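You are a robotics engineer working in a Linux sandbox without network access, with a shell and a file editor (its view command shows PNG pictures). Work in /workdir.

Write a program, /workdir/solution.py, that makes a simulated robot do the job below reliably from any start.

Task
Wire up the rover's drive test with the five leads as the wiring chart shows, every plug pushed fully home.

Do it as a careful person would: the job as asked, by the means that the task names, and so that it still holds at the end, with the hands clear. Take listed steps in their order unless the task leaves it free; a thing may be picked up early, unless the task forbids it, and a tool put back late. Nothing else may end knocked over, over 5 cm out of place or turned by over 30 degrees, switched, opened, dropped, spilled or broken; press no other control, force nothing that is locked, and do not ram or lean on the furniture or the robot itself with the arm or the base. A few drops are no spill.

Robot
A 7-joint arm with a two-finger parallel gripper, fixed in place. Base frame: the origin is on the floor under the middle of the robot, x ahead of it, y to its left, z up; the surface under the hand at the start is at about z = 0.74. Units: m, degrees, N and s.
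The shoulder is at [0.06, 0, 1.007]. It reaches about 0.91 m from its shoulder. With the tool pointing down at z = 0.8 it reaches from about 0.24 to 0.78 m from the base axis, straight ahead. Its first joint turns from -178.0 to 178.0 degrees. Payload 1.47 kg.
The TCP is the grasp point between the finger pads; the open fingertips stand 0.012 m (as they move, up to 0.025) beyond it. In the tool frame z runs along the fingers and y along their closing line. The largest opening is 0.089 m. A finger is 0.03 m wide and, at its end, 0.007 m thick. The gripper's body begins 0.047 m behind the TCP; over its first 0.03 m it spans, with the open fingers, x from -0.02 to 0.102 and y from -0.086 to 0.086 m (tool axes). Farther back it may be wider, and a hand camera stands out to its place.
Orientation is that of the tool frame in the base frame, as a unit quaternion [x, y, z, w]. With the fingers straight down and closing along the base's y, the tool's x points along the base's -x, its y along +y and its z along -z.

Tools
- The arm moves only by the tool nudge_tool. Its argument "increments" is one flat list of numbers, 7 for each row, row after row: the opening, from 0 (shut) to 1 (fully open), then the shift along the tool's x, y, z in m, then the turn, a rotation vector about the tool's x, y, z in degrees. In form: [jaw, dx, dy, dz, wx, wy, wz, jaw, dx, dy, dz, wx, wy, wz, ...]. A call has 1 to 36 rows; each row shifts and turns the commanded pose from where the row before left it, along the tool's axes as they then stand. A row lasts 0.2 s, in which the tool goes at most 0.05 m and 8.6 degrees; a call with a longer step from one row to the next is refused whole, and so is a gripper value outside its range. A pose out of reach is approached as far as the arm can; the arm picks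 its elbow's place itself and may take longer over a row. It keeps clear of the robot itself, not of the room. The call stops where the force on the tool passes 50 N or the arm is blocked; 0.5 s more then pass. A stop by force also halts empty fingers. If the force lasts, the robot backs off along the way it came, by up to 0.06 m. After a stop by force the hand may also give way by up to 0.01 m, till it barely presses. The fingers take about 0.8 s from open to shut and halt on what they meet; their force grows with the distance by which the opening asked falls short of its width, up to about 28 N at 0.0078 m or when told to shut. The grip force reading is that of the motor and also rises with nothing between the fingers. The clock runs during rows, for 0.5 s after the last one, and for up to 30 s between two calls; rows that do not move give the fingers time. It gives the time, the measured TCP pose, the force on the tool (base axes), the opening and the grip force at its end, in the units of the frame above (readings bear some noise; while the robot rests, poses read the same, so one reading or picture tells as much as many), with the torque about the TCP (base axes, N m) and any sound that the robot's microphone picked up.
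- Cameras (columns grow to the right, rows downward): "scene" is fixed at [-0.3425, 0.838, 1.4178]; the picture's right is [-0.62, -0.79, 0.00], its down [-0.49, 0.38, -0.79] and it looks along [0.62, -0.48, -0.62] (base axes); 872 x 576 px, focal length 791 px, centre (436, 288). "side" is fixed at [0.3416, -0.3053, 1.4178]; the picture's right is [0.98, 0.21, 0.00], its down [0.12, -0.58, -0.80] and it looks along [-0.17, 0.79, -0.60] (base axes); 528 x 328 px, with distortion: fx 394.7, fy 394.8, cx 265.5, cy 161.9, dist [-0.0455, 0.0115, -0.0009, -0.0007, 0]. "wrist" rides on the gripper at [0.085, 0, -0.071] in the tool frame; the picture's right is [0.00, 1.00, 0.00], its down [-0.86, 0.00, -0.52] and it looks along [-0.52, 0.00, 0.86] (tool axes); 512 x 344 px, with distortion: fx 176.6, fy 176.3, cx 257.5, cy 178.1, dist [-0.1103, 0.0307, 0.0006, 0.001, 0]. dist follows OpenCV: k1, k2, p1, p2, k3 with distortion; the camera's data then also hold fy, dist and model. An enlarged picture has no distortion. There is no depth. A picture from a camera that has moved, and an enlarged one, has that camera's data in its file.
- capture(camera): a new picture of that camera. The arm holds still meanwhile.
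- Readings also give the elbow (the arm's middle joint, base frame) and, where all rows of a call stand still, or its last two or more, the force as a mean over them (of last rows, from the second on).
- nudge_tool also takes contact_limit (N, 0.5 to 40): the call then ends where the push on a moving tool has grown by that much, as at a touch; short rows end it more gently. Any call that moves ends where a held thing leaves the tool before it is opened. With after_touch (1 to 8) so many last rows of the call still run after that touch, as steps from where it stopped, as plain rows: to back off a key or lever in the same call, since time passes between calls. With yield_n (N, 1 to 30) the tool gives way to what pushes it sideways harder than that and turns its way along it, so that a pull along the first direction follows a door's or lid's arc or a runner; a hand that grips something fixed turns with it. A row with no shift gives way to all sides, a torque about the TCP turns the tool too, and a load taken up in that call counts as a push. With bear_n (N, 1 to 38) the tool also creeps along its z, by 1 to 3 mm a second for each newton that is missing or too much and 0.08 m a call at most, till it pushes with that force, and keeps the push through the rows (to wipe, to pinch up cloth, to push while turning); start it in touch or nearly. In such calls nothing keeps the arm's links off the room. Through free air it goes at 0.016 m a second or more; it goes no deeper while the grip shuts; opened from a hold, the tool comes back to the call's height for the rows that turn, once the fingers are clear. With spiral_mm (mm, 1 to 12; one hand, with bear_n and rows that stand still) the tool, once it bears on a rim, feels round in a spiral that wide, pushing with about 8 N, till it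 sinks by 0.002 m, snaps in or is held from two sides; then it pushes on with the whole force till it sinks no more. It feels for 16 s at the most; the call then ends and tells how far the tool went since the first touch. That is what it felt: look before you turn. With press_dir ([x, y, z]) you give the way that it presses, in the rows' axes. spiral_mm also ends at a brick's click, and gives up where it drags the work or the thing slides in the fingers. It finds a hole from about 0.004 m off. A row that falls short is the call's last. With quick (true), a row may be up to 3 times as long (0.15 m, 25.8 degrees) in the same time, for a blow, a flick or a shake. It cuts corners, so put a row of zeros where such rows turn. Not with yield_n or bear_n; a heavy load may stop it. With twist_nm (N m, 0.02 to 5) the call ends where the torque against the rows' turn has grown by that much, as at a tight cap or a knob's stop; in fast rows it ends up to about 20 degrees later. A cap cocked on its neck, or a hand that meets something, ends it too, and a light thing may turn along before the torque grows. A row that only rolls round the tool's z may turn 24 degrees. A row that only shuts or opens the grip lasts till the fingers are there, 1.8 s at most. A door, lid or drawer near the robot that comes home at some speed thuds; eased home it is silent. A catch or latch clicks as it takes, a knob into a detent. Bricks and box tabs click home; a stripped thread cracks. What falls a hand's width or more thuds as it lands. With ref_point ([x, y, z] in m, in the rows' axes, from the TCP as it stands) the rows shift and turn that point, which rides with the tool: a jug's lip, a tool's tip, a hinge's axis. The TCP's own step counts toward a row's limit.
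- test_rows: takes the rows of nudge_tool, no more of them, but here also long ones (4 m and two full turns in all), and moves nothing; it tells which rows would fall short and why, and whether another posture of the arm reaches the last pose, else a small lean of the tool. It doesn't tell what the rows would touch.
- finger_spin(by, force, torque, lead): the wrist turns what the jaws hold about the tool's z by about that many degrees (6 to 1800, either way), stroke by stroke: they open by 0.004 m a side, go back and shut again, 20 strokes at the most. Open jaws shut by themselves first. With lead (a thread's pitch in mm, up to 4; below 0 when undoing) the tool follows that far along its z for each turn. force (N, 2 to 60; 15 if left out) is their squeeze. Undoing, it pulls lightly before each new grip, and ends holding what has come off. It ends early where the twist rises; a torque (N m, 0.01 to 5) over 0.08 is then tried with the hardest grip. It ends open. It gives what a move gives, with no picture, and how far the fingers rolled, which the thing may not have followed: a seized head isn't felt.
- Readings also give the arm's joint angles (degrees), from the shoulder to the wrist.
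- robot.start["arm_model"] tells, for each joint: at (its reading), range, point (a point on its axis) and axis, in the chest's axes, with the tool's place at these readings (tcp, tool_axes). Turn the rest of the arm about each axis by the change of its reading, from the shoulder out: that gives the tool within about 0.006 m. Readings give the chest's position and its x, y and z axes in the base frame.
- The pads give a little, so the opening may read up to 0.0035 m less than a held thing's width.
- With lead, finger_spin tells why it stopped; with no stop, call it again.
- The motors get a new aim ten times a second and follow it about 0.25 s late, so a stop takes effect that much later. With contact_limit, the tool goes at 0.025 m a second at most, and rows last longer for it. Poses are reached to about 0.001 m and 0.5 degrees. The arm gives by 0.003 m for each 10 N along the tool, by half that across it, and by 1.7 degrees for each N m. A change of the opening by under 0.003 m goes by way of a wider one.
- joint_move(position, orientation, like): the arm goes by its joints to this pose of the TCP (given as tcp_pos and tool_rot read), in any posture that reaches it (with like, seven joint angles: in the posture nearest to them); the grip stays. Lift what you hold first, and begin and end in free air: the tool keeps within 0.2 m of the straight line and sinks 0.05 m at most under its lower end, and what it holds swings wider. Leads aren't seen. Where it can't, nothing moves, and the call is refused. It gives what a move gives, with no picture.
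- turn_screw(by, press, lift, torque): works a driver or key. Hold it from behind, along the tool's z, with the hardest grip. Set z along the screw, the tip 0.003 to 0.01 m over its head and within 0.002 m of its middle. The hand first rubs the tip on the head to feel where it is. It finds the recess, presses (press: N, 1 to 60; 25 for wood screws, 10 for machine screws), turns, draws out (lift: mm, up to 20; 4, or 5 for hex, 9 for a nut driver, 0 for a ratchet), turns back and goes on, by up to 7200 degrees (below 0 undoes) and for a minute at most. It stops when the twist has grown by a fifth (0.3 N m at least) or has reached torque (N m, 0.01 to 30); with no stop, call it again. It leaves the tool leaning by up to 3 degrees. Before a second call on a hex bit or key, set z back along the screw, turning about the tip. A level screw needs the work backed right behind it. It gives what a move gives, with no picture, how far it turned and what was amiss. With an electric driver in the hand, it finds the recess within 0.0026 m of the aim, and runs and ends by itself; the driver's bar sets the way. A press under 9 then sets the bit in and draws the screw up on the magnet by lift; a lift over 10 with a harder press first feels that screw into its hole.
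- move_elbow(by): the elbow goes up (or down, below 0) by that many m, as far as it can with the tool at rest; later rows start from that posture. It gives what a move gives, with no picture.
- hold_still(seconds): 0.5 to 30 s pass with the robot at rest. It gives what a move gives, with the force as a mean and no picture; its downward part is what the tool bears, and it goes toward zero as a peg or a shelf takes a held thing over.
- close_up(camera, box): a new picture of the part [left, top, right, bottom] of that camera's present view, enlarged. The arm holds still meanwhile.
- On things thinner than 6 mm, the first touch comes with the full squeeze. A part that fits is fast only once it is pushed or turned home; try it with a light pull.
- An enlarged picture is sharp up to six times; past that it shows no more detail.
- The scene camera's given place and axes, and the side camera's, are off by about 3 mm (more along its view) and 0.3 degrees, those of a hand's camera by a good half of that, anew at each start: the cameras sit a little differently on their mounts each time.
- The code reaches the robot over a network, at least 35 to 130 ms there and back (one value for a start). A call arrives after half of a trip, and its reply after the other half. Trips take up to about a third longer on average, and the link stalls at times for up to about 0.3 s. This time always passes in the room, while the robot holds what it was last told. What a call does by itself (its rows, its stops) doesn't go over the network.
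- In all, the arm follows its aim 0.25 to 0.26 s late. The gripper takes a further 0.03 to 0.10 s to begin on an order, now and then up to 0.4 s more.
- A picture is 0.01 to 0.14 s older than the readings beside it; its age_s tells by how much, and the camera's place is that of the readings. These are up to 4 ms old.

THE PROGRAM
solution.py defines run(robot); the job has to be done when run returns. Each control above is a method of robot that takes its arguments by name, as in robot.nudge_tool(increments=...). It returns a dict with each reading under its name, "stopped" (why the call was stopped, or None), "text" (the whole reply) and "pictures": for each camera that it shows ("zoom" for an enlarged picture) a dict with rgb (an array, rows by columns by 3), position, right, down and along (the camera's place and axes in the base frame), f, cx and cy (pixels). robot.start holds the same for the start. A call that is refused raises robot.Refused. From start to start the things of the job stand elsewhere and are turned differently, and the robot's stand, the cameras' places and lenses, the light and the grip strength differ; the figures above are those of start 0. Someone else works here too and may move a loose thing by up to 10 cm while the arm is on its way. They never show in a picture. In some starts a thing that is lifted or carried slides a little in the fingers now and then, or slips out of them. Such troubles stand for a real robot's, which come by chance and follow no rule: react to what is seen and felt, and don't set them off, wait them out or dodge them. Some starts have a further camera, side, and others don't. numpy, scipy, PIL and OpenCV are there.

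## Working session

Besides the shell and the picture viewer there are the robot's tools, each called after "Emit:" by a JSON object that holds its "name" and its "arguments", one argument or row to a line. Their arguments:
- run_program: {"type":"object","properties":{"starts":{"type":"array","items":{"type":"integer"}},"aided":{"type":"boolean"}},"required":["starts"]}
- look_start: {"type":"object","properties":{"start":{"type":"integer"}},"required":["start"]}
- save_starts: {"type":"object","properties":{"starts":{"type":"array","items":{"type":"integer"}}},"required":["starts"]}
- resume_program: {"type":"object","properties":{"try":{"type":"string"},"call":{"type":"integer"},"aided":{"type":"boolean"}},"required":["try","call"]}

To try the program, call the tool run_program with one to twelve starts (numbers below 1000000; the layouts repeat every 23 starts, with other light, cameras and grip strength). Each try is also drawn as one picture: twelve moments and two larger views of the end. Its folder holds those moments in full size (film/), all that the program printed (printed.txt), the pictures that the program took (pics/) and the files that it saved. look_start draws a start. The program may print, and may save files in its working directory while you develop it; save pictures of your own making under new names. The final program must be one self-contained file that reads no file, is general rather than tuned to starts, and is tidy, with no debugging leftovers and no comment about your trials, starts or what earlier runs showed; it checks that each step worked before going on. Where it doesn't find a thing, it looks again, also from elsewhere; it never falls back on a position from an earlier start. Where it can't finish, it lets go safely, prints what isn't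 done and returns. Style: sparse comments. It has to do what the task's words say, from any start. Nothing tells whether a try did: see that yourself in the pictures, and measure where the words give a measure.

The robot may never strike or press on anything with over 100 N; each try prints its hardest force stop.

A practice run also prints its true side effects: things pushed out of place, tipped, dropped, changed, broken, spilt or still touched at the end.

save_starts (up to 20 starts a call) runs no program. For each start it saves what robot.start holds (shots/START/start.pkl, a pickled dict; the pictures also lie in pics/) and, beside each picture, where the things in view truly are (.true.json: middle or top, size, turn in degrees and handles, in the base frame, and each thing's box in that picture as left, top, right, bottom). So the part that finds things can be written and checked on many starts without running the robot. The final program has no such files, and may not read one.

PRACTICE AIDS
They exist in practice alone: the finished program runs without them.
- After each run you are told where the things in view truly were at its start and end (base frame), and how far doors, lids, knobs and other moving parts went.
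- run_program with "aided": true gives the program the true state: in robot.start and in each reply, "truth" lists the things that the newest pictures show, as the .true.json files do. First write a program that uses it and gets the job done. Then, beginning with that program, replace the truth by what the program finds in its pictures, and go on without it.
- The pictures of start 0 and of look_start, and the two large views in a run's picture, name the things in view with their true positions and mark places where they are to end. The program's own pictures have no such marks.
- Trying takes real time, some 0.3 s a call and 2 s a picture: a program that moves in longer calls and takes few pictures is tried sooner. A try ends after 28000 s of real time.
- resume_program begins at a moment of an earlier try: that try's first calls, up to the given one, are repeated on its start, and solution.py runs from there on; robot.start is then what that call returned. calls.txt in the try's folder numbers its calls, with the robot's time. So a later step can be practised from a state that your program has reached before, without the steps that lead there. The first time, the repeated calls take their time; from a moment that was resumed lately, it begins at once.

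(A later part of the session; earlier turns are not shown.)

View /workdir/runs/027_start252/film.png

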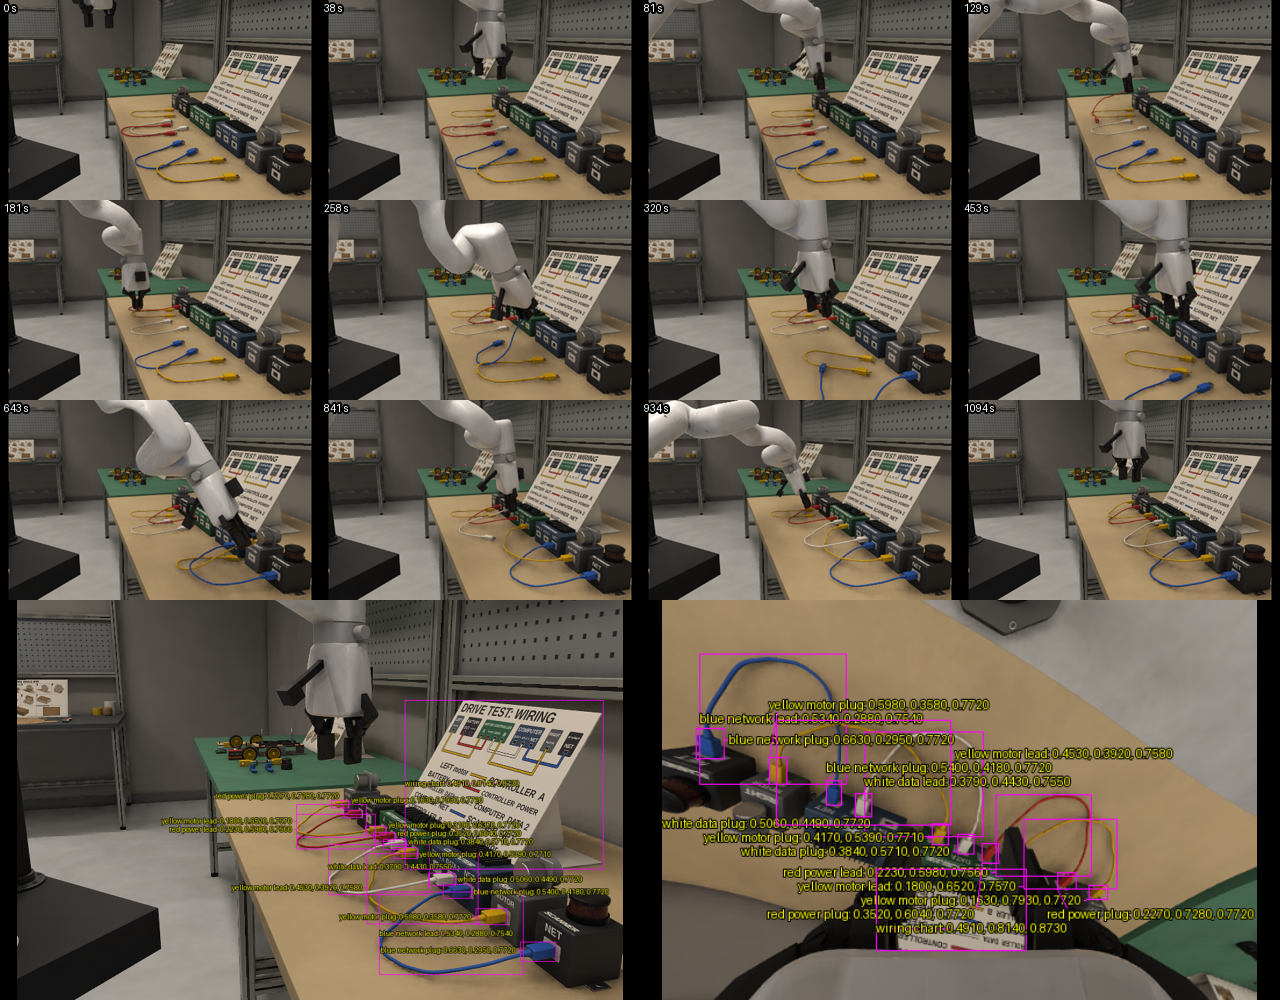

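```bash
cd /workdir && sed -n '/^class Job/,$p' solution.py | head -c 29000
```

```text
class Job:
    def __init__(self, robot):
        self.robot, self.arm = robot, Arm(robot)
        self.side, self.held, self.socket = -1, None, None
        self.seated, self.unsure, self.landed, self.leads = set(), set(), [], {}
        self.trouble, self.relaid = collections.Counter(), collections.Counter()

    def place(self, origin, angle):
        self.origin, self.angle, self.A = origin, angle, frame_axes(angle)

    def at(self, ahead, left, up):
        return self.origin + self.A @ [ahead, left, up]

    def local(self, p):
        return (p - self.origin) @ self.A

    def rise(self):
        arm = self.arm
        if arm.p[2] < TABLE + 0.11:
            arm.go([*arm.p[:2], TABLE + 0.14], step=0.02)

    def stand(self, side, left=-0.06, ahead=-0.145):
        """Brings the hand high over the leads, with the last joint on one side."""
        self.rise()
        p = self.at(ahead, left, 0.22)
        for each in (side,) if side == self.side else (self.side, side):
            self.arm.fly(p, tool_axes(self.arm.easy_heading(p, self.angle, each)), each)
        self.side = side

    def look(self, eye, lean, heading, points):
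        """A close-up of these points from eye(lean, heading), leaning further where the arm needs it."""
        arm = self.arm
        for lean in range(lean, 33, 4):
            for _ in range(3):
                heading = arm.easy_heading(eye(lean, heading) - tool_axes(heading, lean) @ arm.mount[0], heading, self.side)
            R = tool_axes(heading, lean)
            p = eye(lean, heading) - R @ arm.mount[0]
            if arm.reaches(p, R, self.side):
                break
        self.rise()
        arm.fly(p, R, self.side)
        return arm.close_up(points)

    def look_down(self, target, across, heading, size):
        def eye(lean, heading):
            return target + frame_axes(heading) @ [-0.2 * math.tan(math.radians(lean + 4)), across, 0.2]
        return self.look(eye, 8, heading, target + SIGNS * [size, size, 0.005])

    def easy_side(self, p):
        return -1 if wrap(self.arm.bearing(p) - self.angle) > 0 else 1

    def survey(self):
        """Finds the row of units and measures every socket in it."""
        arm = self.arm
        self.place(*locate_row([View(self.robot.start["pictures"][c]) for c in ("scene", "wrist")]))
        self.stand(-1, self.local(arm.kin.point[0])[1] + 0.12, -0.15)
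        view = arm.close_up([self.at(x, y, 0) for x in (-0.3, 0.05) for y in (-0.45, 0.4)])
        self.tint = bench_tint(view.rgb)
        if self.tint is None:
            raise Setback("the bench is not in sight")
        self.place(*locate_row([view]))
        seen = []
        for shift in ((0, 0, 0), (0.02, 0.025, 0), (-0.01, -0.025, 0.02)):
            for side, left, back, up, lean, half, turn in SURVEY:
                if side != self.side:
                    self.stand(side)
                points = [self.at(0, left + shift[1] + y, z) for z in (0, 0.06) for y in (-half, half)]
                view = self.look(lambda *_: self.at(*np.add((-back, left, up), shift)), lean, self.angle + math.radians(turn), points)
                seen += find_plates(view, self.origin, self.angle)
            groups = group_plates(seen)
            if len(groups) == len(SOCKETS) and all(any(s["kind"] == kind for s in g) for g, (_, kind) in zip(groups, SOCKETS)):
                break
        else:
            raise Setback("the sockets were not all found")
        origin, angle, lefts, arm.lens_error = fit_row(groups, self.origin, self.angle)
        self.place(origin, angle)
        self.seats = [Plug(kind, self.at(-BODY[kind][0] / 2, left, SOCKET_HEIGHT), self.A) for (_, kind), left in zip(SOCKETS, lefts)]

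    def spot(self, view, ahead, left, kinds=BODY):
        return spot_plugs(view, self.tint, self.origin, self.angle, ahead, left, kinds, [self.seats[s] for s in self.seated])

    def overview(self):
        """The loose plugs, by the socket that each is meant for."""
        found, self.overlaps = [], []
        for middle, strips in ((-0.06, (0.21, -0.06, -0.33)), (0.15, (0.3, 0.05)), (-0.27, (-0.17, -0.42))):
            self.stand(self.side if middle == -0.06 else self.easy_side(self.at(-0.13, middle, 0)), middle)
            for left in strips:
                view = self.arm.close_up([self.at(x, left + y, 0) for x in (-0.27, 0.0) for y in (-0.17, 0.17)])
                found += self.spot(view, (-0.33, 0.0), (left - 0.25, left + 0.25))
                self.overlaps += overlaps(view, self.tint, self.origin, self.angle, (left - 0.25, left + 0.25))
            loose = self.assign(distinct(found))
            several_waiting = len(self.seated) in (0, 2, 4, 6)
            if not several_waiting and len(loose) + len(self.seated) == 10 and min(plug.score for plug in loose.values()) > 0.62:
                break
        return loose

    def assign(self, found):
        """Gives each lead's plugs, from left to right, to its free sockets; the two yellow leads lie at opposite sides."""
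        loose = {}
        for kind in BODY:
            sockets = [s for pair in CHART for s in pair if SOCKETS[s][1] == kind and s not in self.seated]
            plugs = sorted([plug for plug in found if plug.kind == kind][:len(sockets)], key=lambda plug: -self.local(plug.p)[1])
            chosen = min(itertools.combinations(sockets, len(plugs)),
                         key=lambda c: sum(np.linalg.norm(self.seats[s].p - plug.p) for s, plug in zip(c, plugs)))
            loose.update(zip(chosen, plugs))
        for a, b in CHART:
            if a in loose and b in loose and (loose[a].p - loose[b].p) @ sum(frame_axes(loose[s].heading)[:, 1] for s in (a, b)) < 0:
                loose[a], loose[b] = loose[b], loose[a]
        return loose

    def wrist_turn(self, plug, socket):
        """How far the last joint must go into its dead zone to bring a plug to a socket."""
        turns = [math.degrees(wrap(self.arm.bearing(p.p) - p.heading)) for p in (plug, self.seats[socket])]
        return min(-min(turns), max(turns))

    def dislike(self, plug, socket):
        """The cost of taking a plug that lies askew, close to the units or badly seen, or that gave trouble before."""
        askew = abs(wrap(plug.heading - self.angle))
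        front = self.local(plug.p)[0] + 0.017 + 0.048 * math.sin(min(askew, math.pi / 2))
        return (0.15 * ramp(self.wrist_turn(plug, socket), 14, 22) + 0.5 * ramp(askew, 0.9, 2.2) + 2 * ramp(front, -0.006, 0.004)
                + ramp(plug.score, 0.72, 0.4) + self.trouble[socket])

    def landings(self, socket):
        """Where the other plug may be let down when this socket's goes first: the poses that it then takes, their costs and the aims."""
        seat, way = self.seats[socket], math.copysign(1, socket - MATE[socket])
        left, poses, aims = self.local(seat.p)[1], [], []
        for back, aside in itertools.product(np.arange(0.11, 0.201, 0.015), np.arange(0.06, 0.121, 0.015)):
            heading = self.angle + way * (0.82 + 5.2 * (back - 0.144) + 3.9 * (aside - 0.086))
            poses.append(Plug(seat.kind, self.at(-back, left + way * aside, 0.0065), frame_axes(heading)))
            aims.append(self.at(0.004 - back, left + way * (1.5 * aside - 0.039), 0))
        costs = [1.2 * ramp(self.wrist_turn(pose, MATE[socket]), 0, 22) ** 2 + 0.3 * ramp(abs(wrap(pose.heading - self.angle)), 0.5, 1.3)
                 + sum(ramp(np.linalg.norm(aim - p), 0.035, 0.01) for s, p in self.landed if s == socket) for pose, aim in zip(poses, aims)]
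        return poses, np.array(costs), aims

    def choose(self, loose):
        """The socket whose plug goes next: a lead that is begun is finished first."""
        known = {**loose, **{s: self.seats[s] for s in self.seated}}
        self.leads = {pair: Lead([known[s] for s in pair], [s in self.seated for s in pair]) for pair in CHART if all(s in known for s in pair)}
        for lead in self.leads.values():
            lead.over = [lower for upper, lower, p in self.overlaps
                         if upper == lead.plugs[0].kind and np.linalg.norm(lead.line - p[:2], axis=1).min() < 0.04]
        begun = [MATE[s] for s in self.seated if MATE[s] not in self.seated]
        if begun:
            return min(begun, key=self.trouble.__getitem__)
        socket = first_plug(self.leads, self.seats, {s: self.landings(s) for s in loose}, self.dislike)
        if socket is None and not loose:
            raise Setback("no loose plug is in sight")
        return min(loose, key=self.trouble.__getitem__) if socket is None else socket

    def others(self, socket):
        return [lead for pair, lead in self.leads.items() if socket not in pair]

    def landing(self, socket):
        poses, costs, aims = self.landings(socket)
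        aim = aims[(costs + crowding(poses, self.others(socket))).argmin()]
        self.landed.append((socket, aim))
        return aim

    def free_spot(self, socket, near):
        """A clear pose on the bench for a socket's plug, near a place."""
        poses = [Plug(self.seats[socket].kind, self.at(x, self.local(near)[1] + y, 0.0065), self.A)
                 for x in np.arange(-0.17, -0.06, 0.02) for y in np.arange(-0.06, 0.061, 0.015)]
        return poses[(crowding(poses, self.others(socket)) + [5 * np.linalg.norm((pose.p - near)[:2]) for pose in poses]).argmin()]

    def posture_for(self, plug, goal, sides=None):
        """The least lean, and the side of the last joint, with which the arm reaches a plug both here and there; or None."""
        for lean in (8, 12, 16, 20, 24, 27):
            grips = [Grip(plug, lean), Grip(goal, lean)]
            first = -1 if sum(wrap(self.arm.bearing(g.p) - g.plug.heading) for g in grips) > 0 else 1
            for side in sides or (first, -first):
                if all(self.arm.reaches(g.p, g.R, side) for g in grips):
                    return lean, side
        return None

    def fixtures(self, plug):
        """Points on the units' fronts and on the seated plugs near this plug."""
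        left = self.local(plug.p)[1]
        front = np.mgrid[-0.002:0.03:0.008, left - 0.1:left + 0.1:0.003, 0.002:0.106:0.004].reshape(3, -1).T
        body, tail = np.mgrid[-1:1:10j, -1:1:7j, -1:1:3j].reshape(3, -1).T, cone(-0.02, -0.03, 0.004, 0.003)
        return np.vstack([self.origin + front @ self.A.T] + [self.seats[s].world(np.vstack([body * self.seats[s].half, tail])) for s in self.seated])

    def inspect(self, plug, lean):
        """Measures a plug from three places; gives it and the best hold on it, if any, with the hand just over that."""
        arm = self.arm
        heading = self.angle + np.clip(wrap(plug.heading - self.angle), -0.4, 0.4)
        first = math.copysign(0.075, (arm.p - plug.p) @ self.A[:, 1])
        views = [self.look_down(plug.p, across, heading, 0.04) for across in (first, -first)]
        ahead, left, _ = self.local(plug.p)
        near = [self.spot(view, (ahead - 0.05, ahead + 0.05), (left - 0.05, left + 0.05), [plug.kind]) for view in views]
        near = [p for found in near for p in [p for p in found if np.linalg.norm(p.p - plug.p) < 0.025][:1]]
        if not near:
            raise Setback("the plug is not where it was seen")
        plug = max(near, key=lambda p: p.score)
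        plug = measure(Plug(plug.kind, crossing(views, near) if len(near) == 2 else plug.p, plug.R), views, self.tint)
        grip = self.grip_on(plug, lean, np.zeros((0, 3)))
        if grip is None:
            return plug, None
        arm.run(arm.rows([(grip.p + UP * 0.125, grip.R), (grip.p + UP * 0.05, grip.R)], 0.02, jaw=grip.gap / OPENING))
        views.append(arm.close_up(plug.world(SIGNS * [0.035, 0.035, 0.01])))
        plug = measure(plug, views, self.tint)
        return plug, self.grip_on(plug, lean, clutter(plug, views, self.tint))

    def grip_on(self, plug, lean, soft):
        if plug.score < (0.6 if plug.level() else 0.82):
            return None
        upright = Grip(plug, 2)
        return best_grip(plug, lean, 2 if self.arm.reaches(upright.p, upright.R, self.side) else lean, soft, self.fixtures(plug))

    def grip_on_cable(self, plug):
        """A hold on the cable of a plug that cannot be taken as it lies, with the hand just over that."""
        arm = self.arm
        view = self.look_down(plug.world([-0.07, 0, 0]), 0, self.angle + np.clip(wrap(plug.heading - self.angle), -0.8, 0.8), 0.065)
        for grip in cable_grips(plug, 8, view, self.tint):
            sides = [side for side in (self.side, -self.side) if arm.reaches(grip.p, grip.R, side)]
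            if sides and not grip.meets(self.fixtures(plug)).any():
                if sides[0] != self.side:
                    self.stand(sides[0])
                arm.run(arm.rows([(grip.p + UP * 0.125, grip.R), (grip.p + UP * 0.05, grip.R)], 0.02, jaw=grip.gap / OPENING))
                grip.draw = 0.025 if plug.level() else 0.0
                return grip
        raise Setback("there is no room for the fingers")

    def feel(self, p, R, step, limit=6, slack=0.004):
        """A move near the bench that ends the step at any touch well short of its goal."""
        self.arm.go(p, R, step=step, contact_limit=limit)
        self.check_hold()
        if np.linalg.norm(self.arm.p - p) > slack:
            raise Setback("the hand met something on its way")

    def take(self, grip):
        arm, plug = self.arm, grip.plug
        if grip.sweep:
            over, shift = grip.sweep
            arm.go([*(over.p + shift)[:2], arm.p[2]], over.R, step=0.008, jaw=0)
            self.feel(over.p + shift, over.R, 0.005)
            self.feel(over.p, over.R, 0.002)
            arm.grip(grip.gap)
        else:
            arm.go([*grip.p[:2], arm.p[2]], grip.R, step=0.008, jaw=grip.gap / OPENING)
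            self.feel(grip.p + UP * 0.016, grip.R, 0.005)
            arm.settle(grip.p + UP * 0.016, grip.R, contact_limit=8)
        self.feel(grip.p, grip.R, 0.002, 5, 0.003)
        arm.grip(0)
        if abs(arm.last["finger_gap"] - grip.width) > 0.0018 + 0.002 * (not plug.level() or grip.front < 0):
            self.let_go()
            raise Setback("the fingers did not close on what they were meant to")
        along, self.least_gap = unit(plug.R[:, 0] @ arm.R * [1, 0, 1]), arm.last["finger_gap"] - 0.0035
        self.held = Plug(plug.kind, (plug.p - arm.p) @ arm.R * [1, 0, 1], np.column_stack([along, [0, 1, 0], np.cross(along, [0, 1, 0])]))

    def let_go(self):
        """Opens a little, and wide only over the neighbours: a plug that its cable turns can wedge in a narrow gap."""
        arm = self.arm
        arm.grip(max(arm.last["finger_gap"], 0.013) + 0.008)
        self.held = None
        arm.go(arm.p + UP * 0.016 + arm.R[:, 0] * 0.002, step=0.006)
        arm.grip(0.05)
        arm.go(arm.p + UP * 0.016, step=0.008)

    def check_hold(self):
        if self.held and self.arm.last["finger_gap"] < self.least_gap:
            raise Setback("the plug slipped out of the fingers")

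    def tool_for(self, pose):
        """The tool's pose that brings the held plug to this pose."""
        R = pose.R @ self.held.R.T
        return pose.p - R @ self.held.p, R

    def carry(self, pose):
        """Lifts the held plug over the other leads and brings it over a pose."""
        arm = self.arm
        p, R = self.tool_for(Plug(pose.kind, [*pose.p[:2], TABLE + 0.058], pose.R))
        self.feel(np.array([*arm.p[:2], p[2]]), arm.R, 0.005, 8, 0.01)
        self.feel(p, R, 0.005, 8, 0.01)

    def hang_pose(self, spot, socket, length):
        """The tool's pose from which the lead's free end hangs just over a spot."""
        for lean in (30, 20, 40, 10, 50, 60):
            heading = self.arm.easy_heading(spot, self.angle, self.side)
            p = spot + frame_axes(heading) @ [0.07 - 0.001 * lean, math.copysign(0.022 - 0.0004 * lean, MATE[socket] - socket), 0]
            p, R = np.r_[p[:2], TABLE + length + 0.06], tool_axes(heading, lean)
            if self.arm.reaches(p, R, self.side):
                break
        return p, R

    def way_up(self, socket):
        """The spot over which the held plug's lead is lifted. One that lies under another is first drawn ahead, nose up."""
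        arm, lead = self.arm, self.leads.get(tuple(sorted((socket, MATE[socket]))))
        if lead and not any(other.weighs_on(lead) for other in self.others(socket)):
            self.feel(np.r_[arm.p[:2], TABLE + 0.08], arm.R, 0.005, 8, 0.01)
            ahead, left, _ = self.local(np.r_[lead.line.mean(0), TABLE])
            return self.at(np.clip(ahead, -0.19, -0.12), left, 0)
        heading = math.atan2(-arm.R[0, 1], arm.R[1, 1])
        ahead, left, _ = self.local(arm.p + frame_axes(heading)[:, 0] * 0.07)
        p = self.at(min(ahead, -0.065), left, 0.115)
        lean = next((lean for lean in (35, 25) if arm.reaches(p, tool_axes(heading, lean), self.side)), 15)
        self.feel(arm.p + UP * 0.015, arm.R, 0.005, 8, 0.01)
        self.feel(p, tool_axes(heading, lean), 0.005, 6, 0.03)
        return self.at(np.clip(ahead, -0.16, -0.065) - 0.04, left, 0)

    def hoist(self, socket, goal, landing):
        """Lifts the held plug till its lead hangs clear of all others, and brings it down over a goal with its other plug on a landing."""
        arm = self.arm
        length = 0.39 + min(0.0, ([0, 0, FINGER_REACH] - self.held.p) @ self.held.R[:, 0] + 0.02)
        spot = self.way_up(socket)
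        self.feel(*self.hang_pose(spot, socket, length), 0.015, 6, 0.04)
        side = (self.posture_for(goal, goal, [self.side]) or self.posture_for(goal, goal) or (0, self.side))[1]
        if side != self.side:
            self.side = side
            arm.fly(*self.hang_pose(spot, socket, length), side)
        p, R = self.hang_pose(landing, socket, length)
        arm.go(p, R, step=0.012)
        self.check_hold()
        arm.take(self.robot.hold_still(seconds=5))
        self.check_hold()
        arm.run(arm.rows([(p - UP * 0.12, R), self.tool_for(Plug(goal.kind, [*goal.p[:2], TABLE + 0.07], goal.R))], 0.01))
        self.check_hold()
        self.trouble[socket] = self.trouble[MATE[socket]] = 0

    def set_down(self, pose):
        arm = self.arm
        p, R = self.tool_for(Plug(pose.kind, [*pose.p[:2], TABLE + pose.half[2]], frame_axes(pose.heading)))
        arm.run(arm.rows([(np.r_[arm.p[:2], max(p[2] + 0.05, arm.p[2])], arm.R), (p + UP * 0.05, R), (p + UP * 0.012, R)], 0.005), contact_limit=8)
        for limit in (3, 6):
            if arm.p[2] > p[2] + 0.003:
                arm.go([*arm.p[:2], p[2]], step=0.0015, contact_limit=limit)
        self.let_go()

    def lay_aside(self, socket, near):
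        """Carries the held plug to a clear place, turned toward the units as far as the wrist goes, and lets go."""
        spot = self.free_spot(socket, near)
        spot = Plug(spot.kind, spot.p, frame_axes(self.arm.easy_heading(spot.p, self.angle, self.side)))
        self.set_down(spot)

    def shortfall(self, socket):
        """How far the held plug still is from its seat, along the socket."""
        return (self.seats[socket].p - self.arm.p - self.arm.R @ self.held.p) @ self.A[:, 0]

    def push(self, socket):
        """Pushes the held plug home and lets go of it; one that does not enter is drawn back."""
        arm, ahead = self.arm, self.A[:, 0]
        arm.heard("snap")
        arm.go(arm.p + ahead * (max(self.shortfall(socket), 0) + 0.011), step=0.001, contact_limit=16)
        if not arm.heard("snap"):
            arm.run([[0] * 7] * 3, bear_n=22, spiral_mm=4, press_dir=(ahead @ arm.R).tolist())
            if not arm.heard("snap") and self.shortfall(socket) > 0.004:
                arm.go(arm.p - ahead * 0.022, step=0.003)
                raise Setback("the tip did not enter")
        self.let_go()

    def before(self, socket, gap=0.015):
        """The pose of a plug whose tip is this far from a socket."""
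        seat = self.seats[socket]
        return Plug(seat.kind, seat.world([-TIP[seat.kind][0] - gap, 0, 0]), seat.R)

    def insert(self, socket):
        self.carry(self.before(socket))
        self.feel(*self.tool_for(self.before(socket)), 0.005, 8)
        self.arm.settle(*self.tool_for(self.before(socket, 0.004)), contact_limit=8)
        self.check_hold()
        self.push(socket)
        if not self.confirm(socket):
            raise Setback("the plug is not home")

    def plug_at(self, socket):
        """The plug that stands in a socket, measured from above, or None."""
        seat = self.seats[socket]
        view = self.look_down(seat.p, 0, self.angle, 0.025)

        def in_socket(plug):
            out = max((seat.p - plug.p) @ seat.R[:, 0], 0)
            mouth = (plug.world([plug.half[0] + out, 0, 0]) - seat.p) @ seat.R
            return np.r_[mouth[1:] / 0.0003, Rot.from_matrix(seat.R.T @ plug.R).as_rotvec(degrees=True) / (1 + 600 * out)]

        fits = []
        for out, yaw in ((0, 0), (0.004, 0), (0.008, 0), (0.005, 0.17), (0.005, -0.17)):
            R = frame_axes(self.angle + yaw)
            guess = Plug(seat.kind, seat.world([seat.half[0], 0, 0]) - R[:, 0] * (seat.half[0] + out), R)
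            fits.append(fit_plug(guess, [view], self.tint, in_socket))
        best = max(fits, key=lambda plug: plug.score)
        return best if best.score > 0.5 else None

    def confirm(self, socket):
        """Looks whether a socket's plug is fully home; pushes it again if it stands out, and at last pulls it out."""
        self.socket = socket
        self.seated.discard(socket)
        self.unsure.add(socket)
        for allowed in (0.0009, 0.0009, 0.0015):
            plug = self.plug_at(socket)
            if plug is None:
                break
            out = (self.seats[socket].p - plug.p) @ self.A[:, 0]
            if out < allowed:
                self.seated.add(socket)
                break
            self.take_standing(plug, socket)
            if allowed > 0.001:
                self.pull_out(socket)
                raise Setback("the plug does not go home")
            self.arm.settle(*self.tool_for(self.before(socket, out - TIP[plug.kind][0])), contact_limit=8)
            self.push(socket)
        self.unsure.discard(socket)
        return socket in self.seated

    def pull_out(self, socket):
        self.seated.discard(socket)
        self.unsure.add(socket)
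        self.feel(self.arm.p - self.A[:, 0] * 0.03, self.arm.R, 0.003, 25)
        self.unsure.discard(socket)
        self.arm.heard("pop")

    def take_standing(self, plug, socket):
        """Takes hold of a plug that stands in a socket."""
        grip = Grip(plug, self.ready_for(plug, self.seats[socket]))
        self.rise()
        self.arm.fly(grip.p + UP * 0.11, grip.R, self.side)
        self.arm.go(grip.p + UP * 0.06, grip.R, step=0.01, jaw=grip.gap / OPENING)
        self.take(grip)

    def ready_for(self, plug, goal):
        """Turns the wrist to the side from which it takes a plug, and if it can a goal too; gives the lean for that."""
        posture = self.posture_for(plug, goal) or self.posture_for(plug, plug)
        if posture is None:
            raise Setback("the plug is out of reach")
        if posture[1] != self.side:
            self.stand(posture[1])
        return max(posture[0], (self.posture_for(goal, goal) or posture)[0])

    def pick(self, grip):
        self.take(grip)
        if grip.draw:
            self.feel(self.arm.p - grip.plug.R[:, 0] * grip.draw + UP * 0.001, self.arm.R, 0.003, 8)

    def begin(self, plug, socket):
        """Lifts a lead by one plug and seats that; with a hold that won't do for seating, it lays the lead down afresh."""
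        plug, grip = self.inspect(plug, self.ready_for(plug, self.seats[socket]))
        if self.trouble[socket] % 2 and (grip is None or self.trouble[socket] > 1):
            grip = self.grip_on_cable(plug)
        if grip is None:
            raise Setback("there is no room for the fingers")
        self.pick(grip)
        if grip.seats():
            self.hoist(socket, self.before(socket), self.landing(socket))
            self.insert(socket)
        else:
            spot = self.free_spot(socket, self.seats[socket].world([-0.06, 0, 0]))
            self.hoist(socket, spot, spot.world([-0.07, math.copysign(0.08, socket - MATE[socket]), 0]))
            self.set_down(spot)

    def finish(self, plug, socket):
        """Seats a lead's second plug. Where that lies badly, the first is pulled out and the lead laid afresh, or else this one is shifted."""
        seat, shift = self.seats[socket], self.relaid[socket] % 2
        if plug is None and self.confirm(socket):
            return
        if plug and self.trouble[socket] < 2 and (shift or self.posture_for(plug, seat)):
            plug, grip = self.inspect(plug, self.ready_for(plug, seat))
            if grip and grip.seats() and self.posture_for(plug, seat, [self.side]):
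                self.pick(grip)
                self.insert(socket)
                return
            if shift:
                self.relaid[socket] += 1
                self.pick(grip or self.grip_on_cable(plug))
                self.lay_aside(socket, plug.world([0.03, 0, 0]))
                return
        self.relaid[socket] += 1
        self.socket = socket = MATE[socket]
        self.take_standing(self.seats[socket], socket)
        self.pull_out(socket)
        self.hoist(socket, self.before(socket), self.landing(socket))
        self.insert(socket)

    def confirm_unsure(self):
        for socket in sorted(self.unsure, reverse=self.side > 0):
            if self.easy_side(self.seats[socket].p) != self.side:
                self.stand(-self.side)
            self.confirm(socket)

    def step(self):
        """Seats one more plug; true once all ten have been seen to be home."""
        if self.arm.heard("pop") or len(self.seated) == 10:
            self.unsure |= self.seated
        self.confirm_unsure()
        if len(self.seated) == 10:
            return "pop" not in self.arm.sounds
        self.socket = None
        loose = self.overview()
        self.socket = socket = self.choose(loose)
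        (self.finish if MATE[socket] in self.seated else self.begin)(loose.get(socket), socket)
        return False

    def work(self):
        self.survey()
        for _ in range(40):
            try:
                if self.step():
                    return
            except (*FAULTS, self.robot.Refused) as why:
                print(why if self.socket is None else f"{SOCKETS[self.socket][0]}: {why}")
                self.trouble[self.socket] += 1
                if self.held:
                    self.lay_aside(self.socket, self.arm.p)
                if self.trouble[None] > 3:
                    return


def run(robot):
    job = Job(robot)
    try:
        job.work()
    except (*FAULTS, robot.Refused) as why:
        print(why)
    if job.held:
        job.let_go()
    job.stand(job.side)
    missing = [SOCKETS[s][0] for pair in CHART for s in pair if s not in job.seated]
    print("Not plugged in: " + ", ".join(missing) if missing else "All ten plugs are home.")
```

```bash
cd /workdir && ls runs/027_start252/film runs/026_start251/film && awk '$2>225 && $2<480' runs/027_start252/calls.txt | grep -v -E "hold_still|joint_move" | awk '{printf "%s:%s:%s  ", $1,$2,substr($4,1,5)}'; echo; ls runs/027_start252/pics | wc -l; ls runs/027_start252/pics | head -8; python3 - <<'E'
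from PIL import Image
import glob
a=[Image.open(f).convert('RGB') for f in sorted(glob.glob('/workdir/runs/027_start252/film/*'))[5:8]]
b=[Image.open(f).convert('RGB') for f in sorted(glob.glob('/workdir/runs/026_start251/film/*'))[8:11]]
print(a[0].size,b[0].size)
w,h=640,int(640*a[0].size[1]/a[0].size[0])
M=Image.new('RGB',(w*3,h*2))
for i,im in enumerate(a+b): M.paste(im.resize((w,h)),((i%3)*w,(i//3)*h))
M.save('/workdir/v/setbacks.png')
E
```

```text
runs/026_start251/film:
00_0s.png
01_35s.png
02_74s.png
03_126s.png
04_182s.png
05_264s.png
06_333s.png
07_460s.png
08_648s.png
09_797s.png
10_933s.png
11_1042s.png

runs/027_start252/film:
00_0s.png
01_38s.png
02_81s.png
03_129s.png
04_181s.png
05_258s.png
06_320s.png
07_453s.png
08_643s.png
09_841s.png
10_934s.png
11_1094s.png
137:230.8:close  138:231.4:close  141:234.2:close  144:237.2:close  145:240.6:nudge  147:241.8:close  148:242.9:nudge  149:245.1:nudge  150:245.9:nudge  151:246.7:nudge  152:247.5:nudge  153:248.3:nudge  154:250.5:nudge  155:251.5:nudge  156:253.0:nudge  157:257.7:nudge  158:271.7:nudge  159:274.5:nudge  161:287.9:nudge  162:289.7:nudge  163:290.9:nudge  164:291.7:nudge  165:293.5:nudge  166:294.6:nudge  167:295.4:nudge  168:296.2:nudge  169:297.0:nudge  170:302.4:nudge  171:303.4:nudge  172:304.6:nudge  173:305.8:nudge  174:307.0:nudge  175:308.4:nudge  178:310.9:close  181:314.7:close  182:315.5:close  183:316.6:close  186:319.7:close  189:322.9:close  190:326.7:nudge  192:327.9:close  193:330.2:nudge  195:333.8:nudge  196:334.6:nudge  197:336.9:nudge  198:337.8:nudge  199:339.9:nudge  200:341.1:nudge  201:343.9:nudge  202:345.8:nudge  203:361.6:nudge  204:363.4:nudge  206:377.0:nudge  207:377.8:nudge  208:379.0:nudge  209:379.8:nudge  210:381.6:nudge  211:382.7:nudge  212:383.5:nudge  213:384.3:nudge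  214:385.1:nudge  215:389.5:nudge  216:406.7:nudge  217:408.9:nudge  218:414.1:nudge  219:416.4:nudge  220:417.8:nudge  221:419.0:nudge  222:420.2:nudge  223:421.4:nudge  224:422.6:nudge  225:424.0:nudge  228:426.6:close  229:427.1:close  230:427.7:close  234:439.1:close  235:439.6:close  239:450.1:close  240:450.6:close  243:453.5:close  246:456.7:close  247:460.1:nudge  249:461.3:close  250:462.4:nudge  251:464.6:nudge  252:465.4:nudge  253:466.2:nudge  254:467.0:nudge  255:467.9:nudge  256:470.1:nudge  257:471.1:nudge  258:473.7:nudge  
250
000_scene.json
000_scene.png
000_side.json
000_side.png
000_wrist.json
000_wrist.png
003_zoom.json
003_zoom.png
(640, 400) (640, 400)
```

View /workdir/v/setbacks.png

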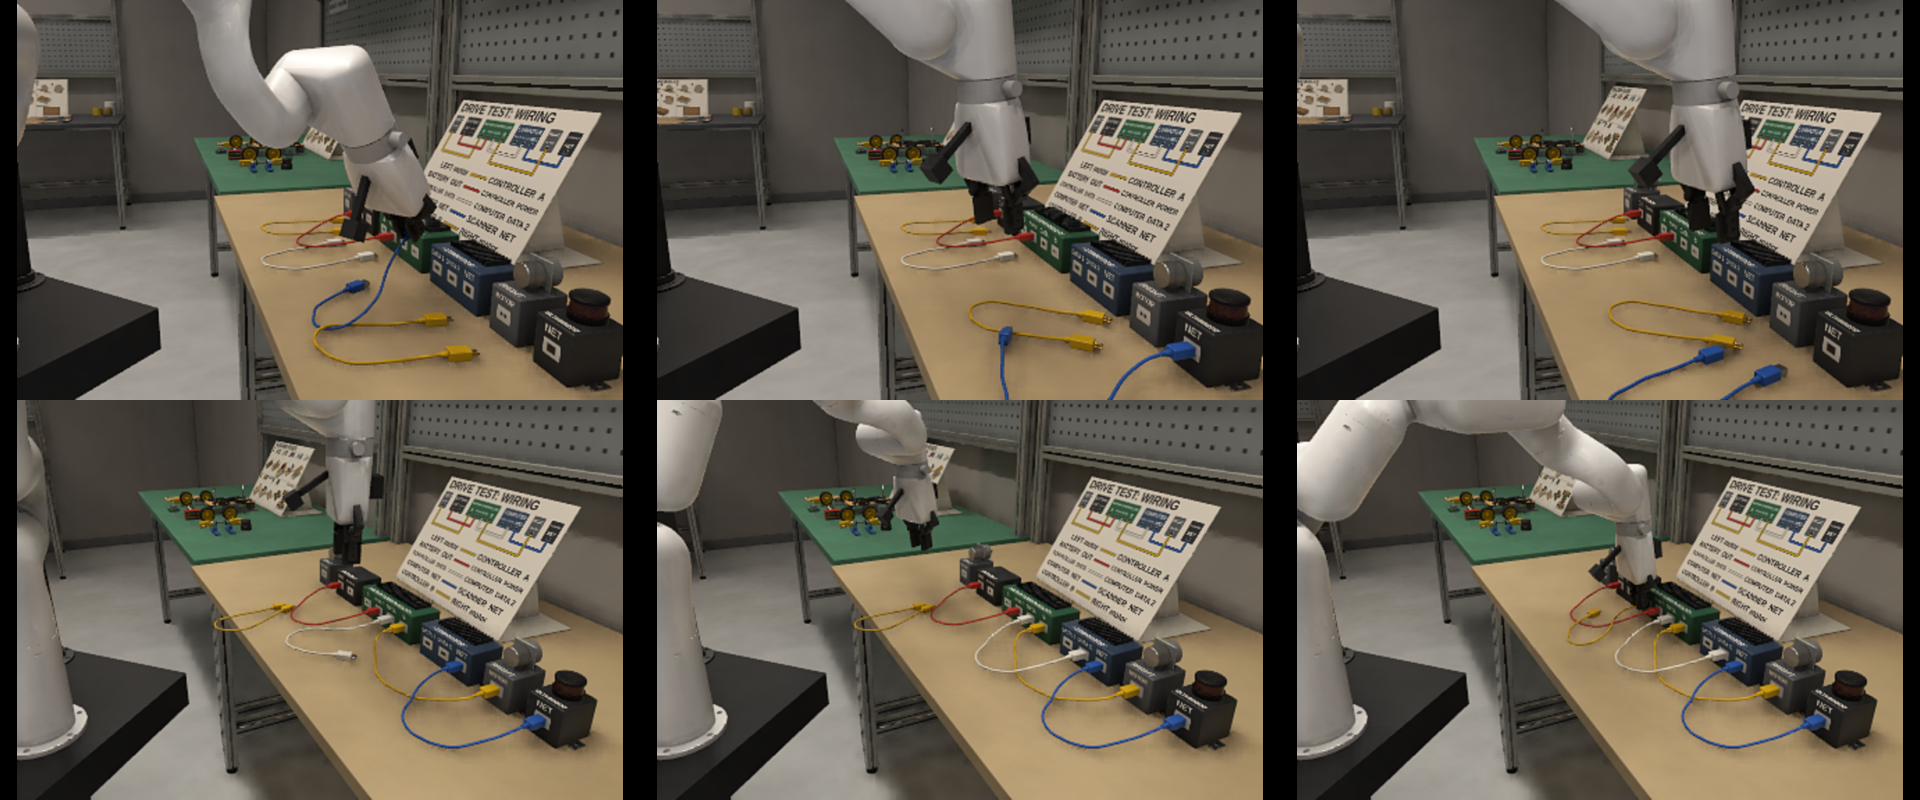

